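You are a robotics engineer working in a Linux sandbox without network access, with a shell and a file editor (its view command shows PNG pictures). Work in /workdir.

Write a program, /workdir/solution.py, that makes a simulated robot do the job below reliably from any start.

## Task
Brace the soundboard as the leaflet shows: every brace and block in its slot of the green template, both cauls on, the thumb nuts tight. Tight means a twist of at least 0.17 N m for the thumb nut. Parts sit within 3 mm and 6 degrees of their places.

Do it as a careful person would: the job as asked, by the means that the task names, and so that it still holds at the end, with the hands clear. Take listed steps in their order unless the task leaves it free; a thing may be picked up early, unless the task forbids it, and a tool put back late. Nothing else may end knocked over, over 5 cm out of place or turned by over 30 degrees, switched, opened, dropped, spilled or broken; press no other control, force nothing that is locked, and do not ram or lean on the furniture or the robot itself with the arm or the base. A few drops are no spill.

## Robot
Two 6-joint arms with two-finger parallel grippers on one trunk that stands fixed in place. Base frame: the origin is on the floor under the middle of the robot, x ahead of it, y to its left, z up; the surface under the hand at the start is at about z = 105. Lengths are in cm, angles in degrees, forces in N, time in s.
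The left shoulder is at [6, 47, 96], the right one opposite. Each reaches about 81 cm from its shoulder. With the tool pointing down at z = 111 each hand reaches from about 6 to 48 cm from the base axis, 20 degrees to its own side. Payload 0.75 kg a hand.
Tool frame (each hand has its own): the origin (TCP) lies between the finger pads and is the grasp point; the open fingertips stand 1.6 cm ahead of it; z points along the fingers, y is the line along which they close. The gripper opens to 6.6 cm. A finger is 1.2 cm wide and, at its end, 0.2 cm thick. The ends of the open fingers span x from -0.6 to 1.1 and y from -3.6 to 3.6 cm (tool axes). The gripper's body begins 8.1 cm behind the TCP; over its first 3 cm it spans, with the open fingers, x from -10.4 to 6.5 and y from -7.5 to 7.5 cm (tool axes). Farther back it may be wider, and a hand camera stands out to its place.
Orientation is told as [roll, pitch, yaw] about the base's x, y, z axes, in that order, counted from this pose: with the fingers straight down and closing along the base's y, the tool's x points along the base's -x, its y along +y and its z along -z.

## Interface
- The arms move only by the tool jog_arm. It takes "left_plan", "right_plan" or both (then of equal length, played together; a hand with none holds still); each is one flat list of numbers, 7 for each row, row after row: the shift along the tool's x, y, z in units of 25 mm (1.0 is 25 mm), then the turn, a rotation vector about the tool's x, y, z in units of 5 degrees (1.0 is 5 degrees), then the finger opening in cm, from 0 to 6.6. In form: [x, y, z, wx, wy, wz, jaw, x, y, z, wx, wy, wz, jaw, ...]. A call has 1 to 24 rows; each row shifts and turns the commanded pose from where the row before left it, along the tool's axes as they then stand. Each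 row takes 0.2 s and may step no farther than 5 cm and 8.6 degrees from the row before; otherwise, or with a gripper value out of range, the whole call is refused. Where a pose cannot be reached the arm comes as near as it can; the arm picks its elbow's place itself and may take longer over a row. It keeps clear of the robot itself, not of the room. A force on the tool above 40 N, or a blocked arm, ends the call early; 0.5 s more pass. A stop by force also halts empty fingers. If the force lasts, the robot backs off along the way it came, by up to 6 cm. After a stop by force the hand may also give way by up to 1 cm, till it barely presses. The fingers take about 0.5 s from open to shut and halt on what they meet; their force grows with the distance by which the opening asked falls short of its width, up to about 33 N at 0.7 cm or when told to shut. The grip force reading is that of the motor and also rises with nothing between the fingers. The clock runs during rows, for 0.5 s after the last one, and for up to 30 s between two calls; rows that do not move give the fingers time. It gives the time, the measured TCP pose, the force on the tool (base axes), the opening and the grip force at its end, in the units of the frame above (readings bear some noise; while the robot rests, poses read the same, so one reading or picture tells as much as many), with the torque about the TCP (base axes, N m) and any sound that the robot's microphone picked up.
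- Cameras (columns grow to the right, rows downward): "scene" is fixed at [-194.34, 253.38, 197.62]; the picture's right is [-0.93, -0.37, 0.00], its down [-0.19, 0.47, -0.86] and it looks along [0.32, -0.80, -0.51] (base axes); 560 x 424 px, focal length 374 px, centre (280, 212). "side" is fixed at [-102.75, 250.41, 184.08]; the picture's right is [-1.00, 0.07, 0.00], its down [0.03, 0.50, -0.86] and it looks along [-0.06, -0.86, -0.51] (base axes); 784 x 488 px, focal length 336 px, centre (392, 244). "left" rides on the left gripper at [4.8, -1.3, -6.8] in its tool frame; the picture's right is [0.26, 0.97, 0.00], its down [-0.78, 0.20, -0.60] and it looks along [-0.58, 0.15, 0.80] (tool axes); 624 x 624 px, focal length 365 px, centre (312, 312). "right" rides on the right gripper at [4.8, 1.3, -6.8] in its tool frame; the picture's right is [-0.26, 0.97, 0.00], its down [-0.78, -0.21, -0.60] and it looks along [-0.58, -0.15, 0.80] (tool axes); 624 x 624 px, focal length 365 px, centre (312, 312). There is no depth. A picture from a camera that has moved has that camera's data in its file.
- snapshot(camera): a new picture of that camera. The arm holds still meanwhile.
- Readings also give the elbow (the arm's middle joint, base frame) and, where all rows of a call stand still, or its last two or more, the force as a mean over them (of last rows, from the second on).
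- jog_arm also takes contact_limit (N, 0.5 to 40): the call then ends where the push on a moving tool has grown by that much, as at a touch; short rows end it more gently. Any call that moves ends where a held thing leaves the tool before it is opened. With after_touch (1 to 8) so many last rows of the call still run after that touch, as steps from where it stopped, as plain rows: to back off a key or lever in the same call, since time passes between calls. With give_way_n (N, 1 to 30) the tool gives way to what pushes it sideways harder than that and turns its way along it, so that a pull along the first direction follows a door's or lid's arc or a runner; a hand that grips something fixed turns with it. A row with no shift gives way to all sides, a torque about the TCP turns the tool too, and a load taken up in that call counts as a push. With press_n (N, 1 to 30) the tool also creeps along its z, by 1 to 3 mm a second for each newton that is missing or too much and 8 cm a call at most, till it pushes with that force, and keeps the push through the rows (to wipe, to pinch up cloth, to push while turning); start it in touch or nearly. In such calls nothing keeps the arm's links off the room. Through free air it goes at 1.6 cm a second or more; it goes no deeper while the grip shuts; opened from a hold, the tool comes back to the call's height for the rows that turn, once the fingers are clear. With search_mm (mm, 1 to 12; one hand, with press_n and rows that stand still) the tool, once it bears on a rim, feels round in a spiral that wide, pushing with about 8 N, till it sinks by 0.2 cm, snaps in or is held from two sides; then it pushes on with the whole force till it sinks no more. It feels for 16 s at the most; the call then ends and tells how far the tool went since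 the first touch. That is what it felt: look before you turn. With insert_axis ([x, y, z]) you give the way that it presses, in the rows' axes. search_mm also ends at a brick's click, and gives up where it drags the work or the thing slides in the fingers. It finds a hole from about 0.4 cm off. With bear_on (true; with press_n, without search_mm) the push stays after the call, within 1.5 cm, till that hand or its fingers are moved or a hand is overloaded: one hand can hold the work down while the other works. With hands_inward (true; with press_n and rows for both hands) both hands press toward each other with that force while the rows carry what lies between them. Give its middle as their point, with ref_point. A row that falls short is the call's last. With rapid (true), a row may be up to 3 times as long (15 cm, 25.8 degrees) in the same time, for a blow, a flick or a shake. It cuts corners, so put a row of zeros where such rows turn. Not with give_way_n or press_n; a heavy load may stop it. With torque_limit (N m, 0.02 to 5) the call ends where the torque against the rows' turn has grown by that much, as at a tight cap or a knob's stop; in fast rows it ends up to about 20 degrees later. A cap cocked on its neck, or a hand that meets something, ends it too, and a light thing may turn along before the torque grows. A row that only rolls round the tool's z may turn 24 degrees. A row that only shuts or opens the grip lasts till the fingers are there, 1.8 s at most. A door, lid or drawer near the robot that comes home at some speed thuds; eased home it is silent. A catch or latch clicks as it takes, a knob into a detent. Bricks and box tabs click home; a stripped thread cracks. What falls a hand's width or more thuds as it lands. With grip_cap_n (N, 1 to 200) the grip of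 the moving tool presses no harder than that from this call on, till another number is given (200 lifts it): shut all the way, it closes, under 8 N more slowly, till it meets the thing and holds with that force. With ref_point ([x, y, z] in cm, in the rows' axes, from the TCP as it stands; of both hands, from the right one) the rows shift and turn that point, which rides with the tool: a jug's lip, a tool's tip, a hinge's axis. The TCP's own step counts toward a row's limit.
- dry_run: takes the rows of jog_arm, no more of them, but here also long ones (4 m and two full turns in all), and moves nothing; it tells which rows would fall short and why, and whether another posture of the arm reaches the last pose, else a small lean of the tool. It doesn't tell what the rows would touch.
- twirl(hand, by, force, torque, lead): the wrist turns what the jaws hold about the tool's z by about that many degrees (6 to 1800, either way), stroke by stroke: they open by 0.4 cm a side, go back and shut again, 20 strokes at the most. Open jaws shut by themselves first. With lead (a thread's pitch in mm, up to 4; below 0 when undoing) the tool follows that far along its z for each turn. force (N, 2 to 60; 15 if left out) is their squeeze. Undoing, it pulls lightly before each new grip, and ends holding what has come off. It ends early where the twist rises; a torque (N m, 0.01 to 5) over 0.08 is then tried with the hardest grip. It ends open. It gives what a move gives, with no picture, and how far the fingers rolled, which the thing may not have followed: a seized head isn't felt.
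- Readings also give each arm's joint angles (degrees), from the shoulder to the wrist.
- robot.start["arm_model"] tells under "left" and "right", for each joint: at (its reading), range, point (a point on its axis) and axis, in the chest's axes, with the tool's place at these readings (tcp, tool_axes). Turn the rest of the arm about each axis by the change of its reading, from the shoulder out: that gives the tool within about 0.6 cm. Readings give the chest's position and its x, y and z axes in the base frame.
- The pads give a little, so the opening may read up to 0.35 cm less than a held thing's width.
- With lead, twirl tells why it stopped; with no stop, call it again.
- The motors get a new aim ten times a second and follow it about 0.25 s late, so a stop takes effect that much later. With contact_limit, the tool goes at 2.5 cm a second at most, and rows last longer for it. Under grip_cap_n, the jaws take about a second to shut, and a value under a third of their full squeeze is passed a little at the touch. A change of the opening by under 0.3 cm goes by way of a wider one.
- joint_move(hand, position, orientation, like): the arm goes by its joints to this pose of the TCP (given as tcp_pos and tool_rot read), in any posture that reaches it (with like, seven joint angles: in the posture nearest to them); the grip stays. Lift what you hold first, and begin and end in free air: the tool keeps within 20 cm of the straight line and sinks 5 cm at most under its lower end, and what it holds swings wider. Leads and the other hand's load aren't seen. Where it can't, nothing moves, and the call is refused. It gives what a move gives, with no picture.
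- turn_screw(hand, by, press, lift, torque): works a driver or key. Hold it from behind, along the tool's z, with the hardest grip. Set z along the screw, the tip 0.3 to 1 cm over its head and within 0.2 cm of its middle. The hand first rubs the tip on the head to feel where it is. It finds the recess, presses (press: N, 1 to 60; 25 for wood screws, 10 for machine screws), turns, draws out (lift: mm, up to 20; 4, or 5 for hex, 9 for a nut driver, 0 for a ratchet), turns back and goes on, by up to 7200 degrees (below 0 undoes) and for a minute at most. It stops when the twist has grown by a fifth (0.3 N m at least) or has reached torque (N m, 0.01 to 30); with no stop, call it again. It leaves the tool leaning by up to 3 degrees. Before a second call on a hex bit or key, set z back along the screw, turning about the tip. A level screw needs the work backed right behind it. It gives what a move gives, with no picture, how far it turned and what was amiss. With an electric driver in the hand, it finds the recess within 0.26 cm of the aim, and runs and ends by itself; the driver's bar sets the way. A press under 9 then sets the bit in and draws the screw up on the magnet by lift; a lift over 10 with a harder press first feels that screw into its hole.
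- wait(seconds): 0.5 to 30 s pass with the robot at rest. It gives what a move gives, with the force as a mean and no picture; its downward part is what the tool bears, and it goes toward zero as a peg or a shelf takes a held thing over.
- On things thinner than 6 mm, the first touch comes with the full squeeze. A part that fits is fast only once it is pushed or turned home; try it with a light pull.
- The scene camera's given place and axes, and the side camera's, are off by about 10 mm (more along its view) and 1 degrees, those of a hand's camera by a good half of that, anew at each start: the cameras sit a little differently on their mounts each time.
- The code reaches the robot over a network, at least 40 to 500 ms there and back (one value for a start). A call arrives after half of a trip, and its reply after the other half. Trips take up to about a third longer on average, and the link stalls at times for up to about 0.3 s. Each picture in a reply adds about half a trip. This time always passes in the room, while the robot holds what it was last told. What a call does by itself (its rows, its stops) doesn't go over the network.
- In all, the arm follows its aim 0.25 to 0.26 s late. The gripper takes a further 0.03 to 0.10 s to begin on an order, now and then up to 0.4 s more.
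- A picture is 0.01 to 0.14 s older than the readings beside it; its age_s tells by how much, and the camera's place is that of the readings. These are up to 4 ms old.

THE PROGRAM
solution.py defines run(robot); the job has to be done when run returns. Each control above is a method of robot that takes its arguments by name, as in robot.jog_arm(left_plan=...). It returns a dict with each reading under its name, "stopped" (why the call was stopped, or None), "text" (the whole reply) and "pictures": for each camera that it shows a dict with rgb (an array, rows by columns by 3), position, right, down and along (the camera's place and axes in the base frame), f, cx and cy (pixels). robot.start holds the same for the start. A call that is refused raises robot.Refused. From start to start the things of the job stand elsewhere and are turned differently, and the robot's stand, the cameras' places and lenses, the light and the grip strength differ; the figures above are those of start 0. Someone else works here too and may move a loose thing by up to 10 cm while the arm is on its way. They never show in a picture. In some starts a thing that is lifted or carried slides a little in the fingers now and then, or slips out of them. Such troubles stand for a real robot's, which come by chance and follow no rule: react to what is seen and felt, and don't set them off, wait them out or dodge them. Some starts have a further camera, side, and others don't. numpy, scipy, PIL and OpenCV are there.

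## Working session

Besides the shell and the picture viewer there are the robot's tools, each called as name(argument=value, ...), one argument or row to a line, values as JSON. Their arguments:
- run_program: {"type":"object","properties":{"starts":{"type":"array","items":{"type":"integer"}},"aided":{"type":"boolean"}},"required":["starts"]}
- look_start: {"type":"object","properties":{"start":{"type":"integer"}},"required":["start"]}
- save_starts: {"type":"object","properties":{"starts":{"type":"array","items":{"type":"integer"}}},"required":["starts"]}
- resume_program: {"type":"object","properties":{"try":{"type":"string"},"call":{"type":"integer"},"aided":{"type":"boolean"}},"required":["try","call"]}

Start 0 reads:
clock: 0.0
left_tcp_pos: [37.6, 25.85, 104.75]
left_tool_rot: [0.4, 0.7, -0.1]
left_force: [-0.3, 0.1, 0.9]
left_wrist_torque: [0.01, 0.02, 0.02]
left_finger_gap: 6.64
left_grasp_force: 0.1
left_joint angles: [33.7, 4.5, 0.0, 86.9, 0.1, 89.5, 33.6]
left_elbow: [12.92, 42.47, 125.44]
right_tcp_pos: [37.07, -65.91, 108.45]
right_tool_rot: [0.6, 1.4, -0.2]
right_force: [-0.4, 0.2, 0.1]
right_wrist_torque: [-0.03, -0.05, -0.02]
right_finger_gap: 6.6
right_grasp_force: 0.1
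right_joint angles: [-31.2, 2.1, 0.0, 82.8, -0.2, 96.6, -31.1]
right_elbow: [12.08, -50.28, 125.64]
chest position: [-0.02, -0.02, 96.0]
chest axes: [[1.0, -0.0004, 0.0], [0.0004, 1.0, 0.0], [0.0, 0.0, 1.0]]
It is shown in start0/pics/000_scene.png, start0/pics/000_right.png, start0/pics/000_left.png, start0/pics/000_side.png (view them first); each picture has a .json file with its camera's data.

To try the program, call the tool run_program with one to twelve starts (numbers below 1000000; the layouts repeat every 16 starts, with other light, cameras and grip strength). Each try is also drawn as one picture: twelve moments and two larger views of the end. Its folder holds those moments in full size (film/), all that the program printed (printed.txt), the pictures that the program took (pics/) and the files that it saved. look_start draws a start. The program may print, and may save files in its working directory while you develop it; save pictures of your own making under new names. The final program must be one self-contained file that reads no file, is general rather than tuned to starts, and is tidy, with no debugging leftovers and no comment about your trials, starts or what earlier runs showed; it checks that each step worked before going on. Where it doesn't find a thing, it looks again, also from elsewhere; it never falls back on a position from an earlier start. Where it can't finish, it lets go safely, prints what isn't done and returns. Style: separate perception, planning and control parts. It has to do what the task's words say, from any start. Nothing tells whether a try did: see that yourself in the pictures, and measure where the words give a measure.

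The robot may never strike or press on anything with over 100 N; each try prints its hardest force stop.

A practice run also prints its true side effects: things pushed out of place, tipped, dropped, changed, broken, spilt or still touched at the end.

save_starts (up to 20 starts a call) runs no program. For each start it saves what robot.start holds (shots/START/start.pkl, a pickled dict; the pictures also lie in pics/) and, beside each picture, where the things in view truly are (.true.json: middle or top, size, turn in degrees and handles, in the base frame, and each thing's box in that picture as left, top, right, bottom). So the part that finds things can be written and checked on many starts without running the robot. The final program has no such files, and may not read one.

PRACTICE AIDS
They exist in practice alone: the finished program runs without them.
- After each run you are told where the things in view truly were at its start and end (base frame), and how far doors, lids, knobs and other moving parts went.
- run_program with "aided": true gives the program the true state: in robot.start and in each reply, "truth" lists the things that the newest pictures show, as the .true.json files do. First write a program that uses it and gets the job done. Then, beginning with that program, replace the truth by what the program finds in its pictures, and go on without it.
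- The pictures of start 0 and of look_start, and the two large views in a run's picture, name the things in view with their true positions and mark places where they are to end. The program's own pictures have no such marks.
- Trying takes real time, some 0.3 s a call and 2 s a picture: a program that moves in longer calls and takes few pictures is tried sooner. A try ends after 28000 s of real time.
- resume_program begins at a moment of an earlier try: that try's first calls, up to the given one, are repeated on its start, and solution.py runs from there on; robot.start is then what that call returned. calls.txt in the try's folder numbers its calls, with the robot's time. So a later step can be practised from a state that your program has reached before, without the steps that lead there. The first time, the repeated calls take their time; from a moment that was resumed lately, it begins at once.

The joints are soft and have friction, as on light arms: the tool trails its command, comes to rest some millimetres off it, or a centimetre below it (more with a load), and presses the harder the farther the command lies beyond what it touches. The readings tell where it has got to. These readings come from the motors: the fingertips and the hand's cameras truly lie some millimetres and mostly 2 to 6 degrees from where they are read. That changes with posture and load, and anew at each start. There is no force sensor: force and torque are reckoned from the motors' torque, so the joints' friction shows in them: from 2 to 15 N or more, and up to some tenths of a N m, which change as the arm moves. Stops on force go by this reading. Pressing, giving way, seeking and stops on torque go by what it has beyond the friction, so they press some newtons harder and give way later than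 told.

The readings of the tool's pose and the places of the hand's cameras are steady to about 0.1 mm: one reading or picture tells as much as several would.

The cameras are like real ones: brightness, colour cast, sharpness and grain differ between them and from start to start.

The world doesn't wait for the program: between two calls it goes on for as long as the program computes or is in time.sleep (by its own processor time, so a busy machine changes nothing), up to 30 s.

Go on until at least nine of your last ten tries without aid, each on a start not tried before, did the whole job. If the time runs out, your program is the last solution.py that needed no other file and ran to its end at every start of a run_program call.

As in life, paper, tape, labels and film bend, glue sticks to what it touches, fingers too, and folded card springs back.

```bash
cd /workdir; ls -laR . | head -100; nproc; free -g; python3 -c "import cv2, numpy, scipy; print(cv2.__version__, numpy.__version__, scipy.__version__)"; for f in start0/pics/*.json; do echo $f; cat $f; echo; done
```

```text
.:
total 16
drwxr-xr-x  4 agent agent 4096 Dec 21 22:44 .
drwxr-xr-x 22 root  root  4096 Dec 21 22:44 ..
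drwxr-xr-x  2 agent agent 4096 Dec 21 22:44 pics
drwxr-xr-x  3 agent agent 4096 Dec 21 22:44 start0

./pics:
total 8
drwxr-xr-x 2 agent agent 4096 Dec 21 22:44 .
drwxr-xr-x 4 agent agent 4096 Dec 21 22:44 ..

./start0:
total 12
drwxr-xr-x 3 agent agent 4096 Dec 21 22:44 .
drwxr-xr-x 4 agent agent 4096 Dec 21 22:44 ..
drwxr-xr-x 2 agent agent 4096 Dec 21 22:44 pics

./start0/pics:
total 1880
drwxr-xr-x 2 agent agent   4096 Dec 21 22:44 .
drwxr-xr-x 3 agent agent   4096 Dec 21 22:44 ..
-rw-r--r-- 1 agent agent    194 Jan  1  1970 000_left.json
-rw-r--r-- 1 agent agent 501178 Jan  1  1970 000_left.png
-rw-r--r-- 1 agent agent    196 Jan  1  1970 000_right.json
-rw-r--r-- 1 agent agent 382122 Jan  1  1970 000_right.png
-rw-r--r-- 1 agent agent    200 Jan  1  1970 000_scene.json
-rw-r--r-- 1 agent agent 425234 Jan  1  1970 000_scene.png
-rw-r--r-- 1 agent agent    197 Jan  1  1970 000_side.json
-rw-r--r-- 1 agent agent 584551 Jan  1  1970 000_side.png
2
               total        used        free      shared  buff/cache   available
Mem:               3           0           3           0           0           3
Swap:              0           0           0
4.12.0 2.3.5 1.16.1
start0/pics/000_left.json
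{"position": [32.94, 24.6, 111.55], "right": [-0.2526, 0.9675, 0.0094], "down": [0.7839, 0.1989, 0.5882], "along": [0.5673, 0.156, -0.8086], "f": 364.9, "cx": 312.0, "cy": 312.0, "age_s": 0.047}
start0/pics/000_right.json
{"position": [32.6, -64.73, 115.35], "right": [0.2598, 0.9657, 0.0046], "down": [0.7887, -0.2149, 0.576], "along": [0.5572, -0.1461, -0.8175], "f": 364.9, "cx": 312.0, "cy": 312.0, "age_s": 0.024}
start0/pics/000_scene.json
{"position": [-194.34, 253.38, 197.62], "right": [-0.9305, -0.3664, 0.0], "down": [-0.1866, 0.4738, -0.8607], "along": [0.3153, -0.8008, -0.5092], "f": 373.7, "cx": 280.0, "cy": 212.0, "age_s": 0.054}
start0/pics/000_side.json
{"position": [-102.75, 250.41, 184.08], "right": [-0.9978, 0.0663, 0.0], "down": [0.0335, 0.5049, -0.8625], "along": [-0.0571, -0.8606, -0.506], "f": 335.8, "cx": 392.0, "cy": 244.0, "age_s": 0.03}
```

View /workdir/start0/pics/000_scene.png

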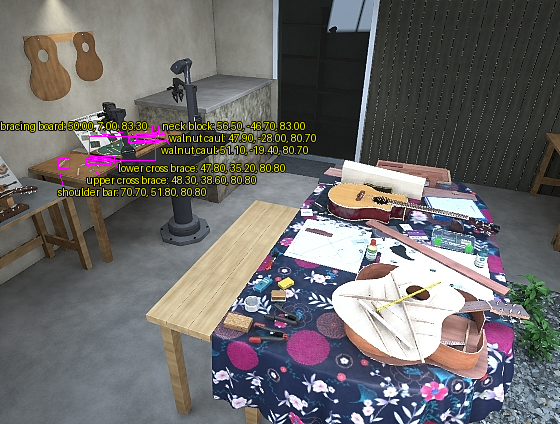

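View /workdir/start0/pics/000_right.png

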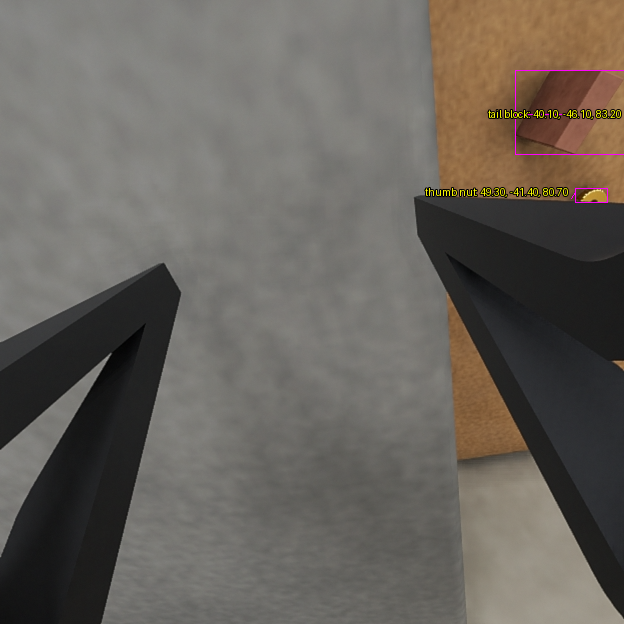

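View /workdir/start0/pics/000_left.png

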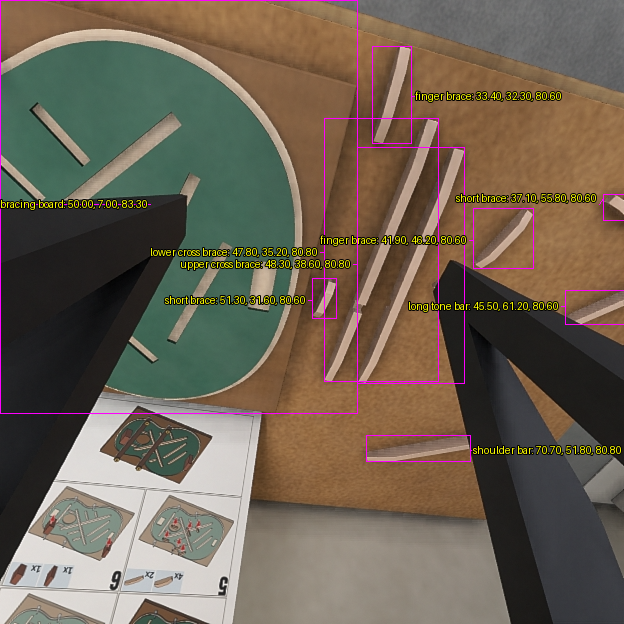

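View /workdir/start0/pics/000_side.png

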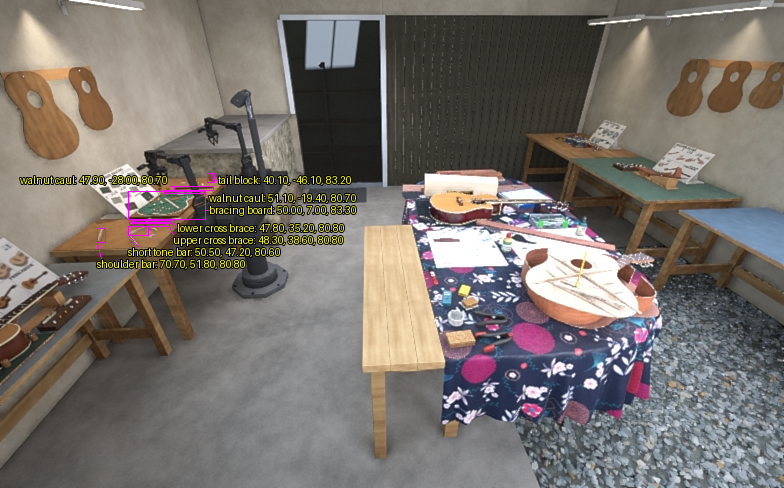

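save_starts(
  starts=[0,1,2,3,4,5,6,7,8,9,10,11,12,13,14,15],
)

```text
shots/0: start.pkl, pics/000_scene.true.json, pics/000_right.true.json, pics/000_left.true.json, pics/000_side.true.json
shots/1: start.pkl, pics/000_scene.true.json, pics/000_right.true.json, pics/000_left.true.json, pics/000_side.true.json
shots/2: start.pkl, pics/000_scene.true.json, pics/000_right.true.json, pics/000_left.true.json, pics/000_side.true.json
shots/3: start.pkl, pics/000_scene.true.json, pics/000_right.true.json, pics/000_left.true.json, pics/000_side.true.json
shots/4: start.pkl, pics/000_scene.true.json, pics/000_right.true.json, pics/000_left.true.json, pics/000_side.true.json
shots/5: start.pkl, pics/000_scene.true.json, pics/000_right.true.json, pics/000_left.true.json, pics/000_side.true.json
shots/6: start.pkl, pics/000_scene.true.json, pics/000_right.true.json, pics/000_left.true.json, pics/000_side.true.json
shots/7: start.pkl, pics/000_scene.true.json, pics/000_right.true.json, pics/000_left.true.json, pics/000_side.true.json
shots/8: start.pkl, pics/000_scene.true.json, pics/000_right.true.json, pics/000_left.true.json, pics/000_side.true.json
shots/9: start.pkl, pics/000_scene.true.json, pics/000_right.true.json, pics/000_left.true.json, pics/000_side.true.json
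shots/10: start.pkl, pics/000_scene.true.json, pics/000_right.true.json, pics/000_left.true.json, pics/000_side.true.json
shots/11: start.pkl, pics/000_scene.true.json, pics/000_right.true.json, pics/000_left.true.json, pics/000_side.true.json
shots/12: start.pkl, pics/000_scene.true.json, pics/000_right.true.json, pics/000_left.true.json, pics/000_side.true.json
shots/13: start.pkl, pics/000_scene.true.json, pics/000_right.true.json, pics/000_left.true.json, pics/000_side.true.json
shots/14: start.pkl, pics/000_scene.true.json, pics/000_right.true.json, pics/000_left.true.json, pics/000_side.true.json
shots/15: start.pkl, pics/000_scene.true.json, pics/000_right.true.json, pics/000_left.true.json, pics/000_side.true.json
```

```bash
cd /workdir; ls shots/0/pics; for f in shots/0/pics/*.true.json; do echo $f; cat $f; echo; done; python3 -c "
import pickle
d=pickle.load(open('shots/0/start.pkl','rb'))
for k,v in d.items():
    if k=='pictures':
        for c,p in v.items(): print(c,{kk:(vv if kk!='rgb' else vv.shape) for kk,vv in p.items()})
    else: print(k,repr(v))
"
```

```text
000_left.json
000_left.png
000_left.true.json
000_right.json
000_right.png
000_right.true.json
000_scene.json
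000_scene.png
000_scene.true.json
000_side.json
000_side.png
000_side.true.json
shots/0/pics/000_left.true.json
{"time_s": 0.0, "things": [{"name": "lower cross brace", "centre": [47.8, 35.2, 80.8], "size": [27.5, 0.9, 1.6], "yaw": -3.0, "tilt": 0, "foot_top_z": [80.0, 81.6], "box": [324, 118, 438, 381]}, {"name": "upper cross brace", "centre": [48.3, 38.6, 80.8], "size": [25.5, 0.9, 1.6], "yaw": -1.0, "tilt": 0, "foot_top_z": [80.0, 81.6], "box": [357, 147, 464, 383]}, {"name": "long tone bar", "centre": [45.5, 61.2, 80.6], "size": [15.0, 0.8, 1.3], "yaw": -46.0, "tilt": 0, "foot_top_z": [80.0, 81.3], "box": [565, 290, 624, 324]}, {"name": "short tone bar", "centre": [50.5, 47.2, 80.6], "size": [12.0, 0.8, 1.3], "yaw": -120.0, "tilt": 0, "foot_top_z": [80.0, 81.3]}, {"name": "shoulder bar", "centre": [70.7, 51.8, 80.8], "size": [18.5, 0.9, 1.6], "yaw": -65.0, "tilt": 0, "foot_top_z": [80.0, 81.6], "box": [366, 435, 470, 461]}, {"name": "finger brace", "centre": [33.4, 32.3, 80.6], "size": [6.2, 0.8, 1.3], "yaw": 0.0, "tilt": 0, "foot_top_z": [80.0, 81.3], "box": [372, 46, 411, 143]}, {"name": "short brace", "centre": [37.1, 55.8, 80.6], "size": [4.2, 0.8, 1.3], "yaw": -110.0, "tilt": 0, "foot_top_z": [80.0, 81.3], "box": [603, 194, 624, 220]}, {"name": "finger brace", "centre": [41.9, 46.2, 80.6], "size": [6.2, 0.8, 1.3], "yaw": -20.0, "tilt": 0, "foot_top_z": [80.0, 81.3], "box": [473, 208, 533, 268]}, {"name": "short brace", "centre": [51.3, 31.6, 80.6], "size": [4.2, 0.8, 1.3], "yaw": -9.0, "tilt": 0, "foot_top_z": [80.0, 81.3], "box": [312, 278, 336, 318]}, {"name": "neck block", "centre": [56.5, -46.7, 83.0], "size": [3.0, 5.5, 6.0], "yaw": -179.0, "tilt": 0, "foot_top_z": [80.0, 86.0]}, {"name": "tail block", "centre": [40.1, -46.1, 83.2], "size": [1.8, 5.0, 6.5],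 "yaw": -122.0, "tilt": 0, "foot_top_z": [80.0, 86.5]}, {"name": "walnut caul", "centre": [51.1, -19.4, 80.7], "size": [31.0, 2.2, 1.4], "yaw": 4.0, "tilt": 0, "foot_top_z": [80.0, 81.4]}, {"name": "walnut caul", "centre": [47.9, -28.0, 80.7], "size": [31.0, 2.2, 1.4], "yaw": 1.0, "tilt": 0, "foot_top_z": [80.0, 81.4]}, {"name": "thumb nut", "centre": [49.3, -41.4, 80.7], "size": [2.5, 2.5, 1.4], "yaw": -39.0, "tilt": 0, "foot_top_z": [80.0, 81.4]}, {"name": "bracing board", "centre": [50.0, 7.0, 83.3], "size": [45.0, 33.6, 6.5], "yaw": -90.0, "tilt": 0, "foot_top_z": [80.0, 86.5], "box": [0, 0, 357, 413]}]}
shots/0/pics/000_right.true.json
{"time_s": 0.0, "things": [{"name": "lower cross brace", "centre": [47.8, 35.2, 80.8], "size": [27.5, 0.9, 1.6], "yaw": -3.0, "tilt": 0, "foot_top_z": [80.0, 81.6]}, {"name": "upper cross brace", "centre": [48.3, 38.6, 80.8], "size": [25.5, 0.9, 1.6], "yaw": -1.0, "tilt": 0, "foot_top_z": [80.0, 81.6]}, {"name": "long tone bar", "centre": [45.5, 61.2, 80.6], "size": [15.0, 0.8, 1.3], "yaw": -46.0, "tilt": 0, "foot_top_z": [80.0, 81.3]}, {"name": "short tone bar", "centre": [50.5, 47.2, 80.6], "size": [12.0, 0.8, 1.3], "yaw": -120.0, "tilt": 0, "foot_top_z": [80.0, 81.3]}, {"name": "shoulder bar", "centre": [70.7, 51.8, 80.8], "size": [18.5, 0.9, 1.6], "yaw": -65.0, "tilt": 0, "foot_top_z": [80.0, 81.6]}, {"name": "finger brace", "centre": [33.4, 32.3, 80.6], "size": [6.2, 0.8, 1.3], "yaw": 0.0, "tilt": 0, "foot_top_z": [80.0, 81.3]}, {"name": "short brace", "centre": [37.1, 55.8, 80.6], "size": [4.2, 0.8, 1.3], "yaw": -110.0, "tilt": 0, "foot_top_z": [80.0, 81.3]}, {"name": "finger brace", "centre": [41.9, 46.2, 80.6], "size": [6.2, 0.8, 1.3], "yaw": -20.0, "tilt": 0, "foot_top_z": [80.0, 81.3]}, {"name": "short brace", "centre": [51.3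, 31.6, 80.6], "size": [4.2, 0.8, 1.3], "yaw": -9.0, "tilt": 0, "foot_top_z": [80.0, 81.3]}, {"name": "neck block", "centre": [56.5, -46.7, 83.0], "size": [3.0, 5.5, 6.0], "yaw": -179.0, "tilt": 0, "foot_top_z": [80.0, 86.0]}, {"name": "tail block", "centre": [40.1, -46.1, 83.2], "size": [1.8, 5.0, 6.5], "yaw": -122.0, "tilt": 0, "foot_top_z": [80.0, 86.5], "box": [515, 70, 624, 154]}, {"name": "walnut caul", "centre": [51.1, -19.4, 80.7], "size": [31.0, 2.2, 1.4], "yaw": 4.0, "tilt": 0, "foot_top_z": [80.0, 81.4]}, {"name": "walnut caul", "centre": [47.9, -28.0, 80.7], "size": [31.0, 2.2, 1.4], "yaw": 1.0, "tilt": 0, "foot_top_z": [80.0, 81.4]}, {"name": "thumb nut", "centre": [49.3, -41.4, 80.7], "size": [2.5, 2.5, 1.4], "yaw": -39.0, "tilt": 0, "foot_top_z": [80.0, 81.4], "box": [575, 188, 607, 202]}, {"name": "bracing board", "centre": [50.0, 7.0, 83.3], "size": [45.0, 33.6, 6.5], "yaw": -90.0, "tilt": 0, "foot_top_z": [80.0, 86.5]}]}
shots/0/pics/000_scene.true.json
{"time_s": 0.0, "things": [{"name": "lower cross brace", "centre": [47.8, 35.2, 80.8], "size": [27.5, 0.9, 1.6], "yaw": -3.0, "tilt": 0, "foot_top_z": [80.0, 81.6], "box": [89, 156, 114, 163]}, {"name": "upper cross brace", "centre": [48.3, 38.6, 80.8], "size": [25.5, 0.9, 1.6], "yaw": -1.0, "tilt": 0, "foot_top_z": [80.0, 81.6], "box": [86, 158, 110, 164]}, {"name": "long tone bar", "centre": [45.5, 61.2, 80.6], "size": [15.0, 0.8, 1.3], "yaw": -46.0, "tilt": 0, "foot_top_z": [80.0, 81.3]}, {"name": "short tone bar", "centre": [50.5, 47.2, 80.6], "size": [12.0, 0.8, 1.3], "yaw": -120.0, "tilt": 0, "foot_top_z": [80.0, 81.3]}, {"name": "shoulder bar", "centre": [70.7, 51.8, 80.8], "size": [18.5, 0.9, 1.6], "yaw": -65.0, "tilt": 0, "foot_top_z": [80.0, 81.6], "box": [58, 158, 69, 168]}, {"name": "finger brace",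 "centre": [33.4, 32.3, 80.6], "size": [6.2, 0.8, 1.3], "yaw": 0.0, "tilt": 0, "foot_top_z": [80.0, 81.3]}, {"name": "short brace", "centre": [37.1, 55.8, 80.6], "size": [4.2, 0.8, 1.3], "yaw": -110.0, "tilt": 0, "foot_top_z": [80.0, 81.3]}, {"name": "finger brace", "centre": [41.9, 46.2, 80.6], "size": [6.2, 0.8, 1.3], "yaw": -20.0, "tilt": 0, "foot_top_z": [80.0, 81.3]}, {"name": "short brace", "centre": [51.3, 31.6, 80.6], "size": [4.2, 0.8, 1.3], "yaw": -9.0, "tilt": 0, "foot_top_z": [80.0, 81.3]}, {"name": "neck block", "centre": [56.5, -46.7, 83.0], "size": [3.0, 5.5, 6.0], "yaw": -179.0, "tilt": 0, "foot_top_z": [80.0, 86.0], "box": [152, 125, 158, 132]}, {"name": "tail block", "centre": [40.1, -46.1, 83.2], "size": [1.8, 5.0, 6.5], "yaw": -122.0, "tilt": 0, "foot_top_z": [80.0, 86.5]}, {"name": "walnut caul", "centre": [51.1, -19.4, 80.7], "size": [31.0, 2.2, 1.4], "yaw": 4.0, "tilt": 0, "foot_top_z": [80.0, 81.4], "box": [128, 137, 157, 142]}, {"name": "walnut caul", "centre": [47.9, -28.0, 80.7], "size": [31.0, 2.2, 1.4], "yaw": 1.0, "tilt": 0, "foot_top_z": [80.0, 81.4], "box": [136, 134, 165, 140]}, {"name": "thumb nut", "centre": [49.3, -41.4, 80.7], "size": [2.5, 2.5, 1.4], "yaw": -39.0, "tilt": 0, "foot_top_z": [80.0, 81.4]}, {"name": "bracing board", "centre": [50.0, 7.0, 83.3], "size": [45.0, 33.6, 6.5], "yaw": -90.0, "tilt": 0, "foot_top_z": [80.0, 86.5], "box": [89, 136, 155, 160]}]}
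shots/0/pics/000_side.true.json
{"time_s": 0.0, "things": [{"name": "lower cross brace", "centre": [47.8, 35.2, 80.8], "size": [27.5, 0.9, 1.6], "yaw": -3.0, "tilt": 0, "foot_top_z": [80.0, 81.6], "box": [132, 220, 173, 223]}, {"name": "upper cross brace", "centre": [48.3, 38.6, 80.8], "size": [25.5, 0.9, 1.6], "yaw": -1.0, "tilt": 0, "foot_top_z": [80.0, 81.6], "box": [129, 222, 169, 226]}, {"name": "long tone bar", "centre": [45.5, 61.2, 80.6], "size": [15.0, 0.8, 1.3], "yaw": -46.0, "tilt": 0, "foot_top_z": [80.0, 81.3]}, {"name": "short tone bar", "centre": [50.5, 47.2, 80.6], "size": [12.0, 0.8, 1.3], "yaw": -120.0, "tilt": 0, "foot_top_z": [80.0, 81.3], "box": [128, 226, 148, 235]}, {"name": "shoulder bar", "centre": [70.7, 51.8, 80.8], "size": [18.5, 0.9, 1.6], "yaw": -65.0, "tilt": 0, "foot_top_z": [80.0, 81.6], "box": [97, 228, 105, 242]}, {"name": "finger brace", "centre": [33.4, 32.3, 80.6], "size": [6.2, 0.8, 1.3], "yaw": 0.0, "tilt": 0, "foot_top_z": [80.0, 81.3]}, {"name": "short brace", "centre": [37.1, 55.8, 80.6], "size": [4.2, 0.8, 1.3], "yaw": -110.0, "tilt": 0, "foot_top_z": [80.0, 81.3]}, {"name": "finger brace", "centre": [41.9, 46.2, 80.6], "size": [6.2, 0.8, 1.3], "yaw": -20.0, "tilt": 0, "foot_top_z": [80.0, 81.3]}, {"name": "short brace", "centre": [51.3, 31.6, 80.6], "size": [4.2, 0.8, 1.3], "yaw": -9.0, "tilt": 0, "foot_top_z": [80.0, 81.3]}, {"name": "neck block", "centre": [56.5, -46.7, 83.0], "size": [3.0, 5.5, 6.0], "yaw": -179.0, "tilt": 0, "foot_top_z": [80.0, 86.0]}, {"name": "tail block", "centre": [40.1, -46.1, 83.2], "size": [1.8, 5.0, 6.5], "yaw": -122.0, "tilt": 0, "foot_top_z": [80.0, 86.5], "box": [207, 173, 214, 182]}, {"name": "walnut caul", "centre": [51.1, -19.4, 80.7], "size": [31.0, 2.2, 1.4], "yaw": 4.0, "tilt": 0, "foot_top_z":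 [80.0, 81.4], "box": [164, 190, 205, 193]}, {"name": "walnut caul", "centre": [47.9, -28.0, 80.7], "size": [31.0, 2.2, 1.4], "yaw": 1.0, "tilt": 0, "foot_top_z": [80.0, 81.4], "box": [174, 186, 213, 190]}, {"name": "thumb nut", "centre": [49.3, -41.4, 80.7], "size": [2.5, 2.5, 1.4], "yaw": -39.0, "tilt": 0, "foot_top_z": [80.0, 81.4]}, {"name": "bracing board", "centre": [50.0, 7.0, 83.3], "size": [45.0, 33.6, 6.5], "yaw": -90.0, "tilt": 0, "foot_top_z": [80.0, 86.5], "box": [128, 191, 205, 219]}]}
stopped None
text 'clock: 0.0\nleft_tcp_pos: [37.6, 25.85, 104.75]\nleft_tool_rot: [0.4, 0.7, -0.1]\nleft_force: [-0.3, 0.1, 0.9]\nleft_wrist_torque: [0.01, 0.02, 0.02]\nleft_finger_gap: 6.64\nleft_grasp_force: 0.1\nleft_joint angles: [33.7, 4.5, 0.0, 86.9, 0.1, 89.5, 33.6]\nleft_elbow: [12.92, 42.47, 125.44]\nright_tcp_pos: [37.07, -65.91, 108.45]\nright_tool_rot: [0.6, 1.4, -0.2]\nright_force: [-0.4, 0.2, 0.1]\nright_wrist_torque: [-0.03, -0.05, -0.02]\nright_finger_gap: 6.6\nright_grasp_force: 0.1\nright_joint angles: [-31.2, 2.1, 0.0, 82.8, -0.2, 96.6, -31.1]\nright_elbow: [12.08, -50.28, 125.64]\nchest position: [-0.02, -0.02, 96.0]\nchest axes: [[1.0, -0.0004, 0.0], [0.0004, 1.0, 0.0], [0.0, 0.0, 1.0]]'
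clock 0.0
left_tcp_pos [37.6, 25.85, 104.75]
left_tool_rot [0.4, 0.7, -0.1]
left_force [-0.3, 0.1, 0.9]
left_wrist_torque [0.01, 0.02, 0.02]
left_finger_gap 6.64
left_grasp_force 0.1
left_joint angles [33.7, 4.5, 0.0, 86.9, 0.1, 89.5, 33.6]
left_elbow [12.92, 42.47, 125.44]
right_tcp_pos [37.07, -65.91, 108.45]
right_tool_rot [0.6, 1.4, -0.2]
right_force [-0.4, 0.2, 0.1]
right_wrist_torque [-0.03, -0.05, -0.02]
right_finger_gap 6.6
right_grasp_force 0.1
right_joint angles [-31.2, 2.1, 0.0, 82.8, -0.2, 96.6, -31.1]
right_elbow [12.08, -50.28, 125.64]
chest position [-0.02, -0.02, 96.0]
chest axes [[1.0, -0.0004, 0.0], [0.0004, 1.0, 0.0], [0.0, 0.0, 1.0]]
scene {'position': array([-194.34,  253.38,  197.62]), 'right': array([-0.9305, -0.3664,  0.    ]), 'down': array([-0.1866,  0.4738, -0.8607]), 'along': array([ 0.3153, -0.8008, -0.5092]), 'f': 373.7, 'cx': 280.0, 'cy': 212.0, 'age_s': 0.054, 'rgb': (424, 560, 3)}
right {'position': array([ 32.6 , -64.73, 115.35]), 'right': array([0.2598, 0.9657, 0.0046]), 'down': array([ 0.7887, -0.2149,  0.576 ]), 'along': array([ 0.5572, -0.1461, -0.8175]), 'f': 364.9, 'cx': 312.0, 'cy': 312.0, 'age_s': 0.024, 'rgb': (624, 624, 3)}
left {'position': array([ 32.94,  24.6 , 111.55]), 'right': array([-0.2526,  0.9675,  0.0094]), 'down': array([0.7839, 0.1989, 0.5882]), 'along': array([ 0.5673,  0.156 , -0.8086]), 'f': 364.9, 'cx': 312.0, 'cy': 312.0, 'age_s': 0.047, 'rgb': (624, 624, 3)}
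side {'position': array([-102.75,  250.41,  184.08]), 'right': array([-0.9978,  0.0663,  0.    ]), 'down': array([ 0.0335,  0.5049, -0.8625]), 'along': array([-0.0571, -0.8606, -0.506 ]), 'f': 335.8, 'cx': 392.0, 'cy': 244.0, 'age_s': 0.03, 'rgb': (488, 784, 3)}
arm_model {'left': {'at': [33.73, 4.53, 0.0, 86.86, 0.12, 89.47, 33.56], 'range': [[-175.0, 175.0], [-104.0, 70.0], [0.0, 0.0], [2.0, 178.0], [-175.0, 175.0], [-105.0, 126.0], [-175.0, 175.0]], 'point': [[6.0, 47.0, -4.81], [6.0, 47.0, 0.0], [6.0, 47.0, 0.0], [12.91, 42.39, 29.44], [29.54, 31.28, 28.95], [37.85, 25.73, 28.71], [37.71, 25.8, 18.23]], 'axis': [[0.0, 0.0, -1.0], [0.5553, 0.8316, 0.0], [0.0, 0.0, 0.0], [0.5553, 0.8316, 0.0], [-0.8314, 0.5552, 0.0243], [0.5553, 0.8317, -0.002], [0.0136, -0.0067, 0.9999]], 'slides': [False, False, False, False, False, False, False], 'tcp': [37.58, 25.87, 8.73], 'tool_axes': [[-0.9999, 0.0022, 0.0129], [0.0023, 1.0, 0.0066], [-0.0129, 0.0067, -0.9999]]}, 'right': {'at': [-31.19, 2.07, 0.0, 82.83, -0.18, 96.64, -31.11], 'range': [[-175.0, 175.0], [-104.0, 70.0], [0.0, 0.0], [2.0, 178.0], [-175.0, 175.0], [-105.0, 126.0], [-175.0, 175.0]], 'point': [[6.0, -47.0, -4.8], [6.0, -47.0, 0.0], [6.0, -47.0, 0.0], [12.02, -50.64, 29.77], [29.06, -60.96, 31.54], [37.58, -66.12, 32.43], [37.32, -66.0, 21.96]], 'axis': [[0.0, 0.0, 1.0], [0.518, 0.8554, 0.0], [0.0, 0.0, 0.0], [0.518, 0.8554, 0.0], [0.852, -0.5159, 0.0888], [0.5182, 0.8553, -0.0032], [-0.0247, 0.0112, -0.9996]], 'slides': [False, False, False, False, False, False, False], 'tcp': [37.09, -65.9, 12.46], 'tool_axes': [[-0.9997, 0.0025, 0.0239], [0.0028, 0.9999, 0.0112], [-0.0239, 0.0112, -0.9997]]}}
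```

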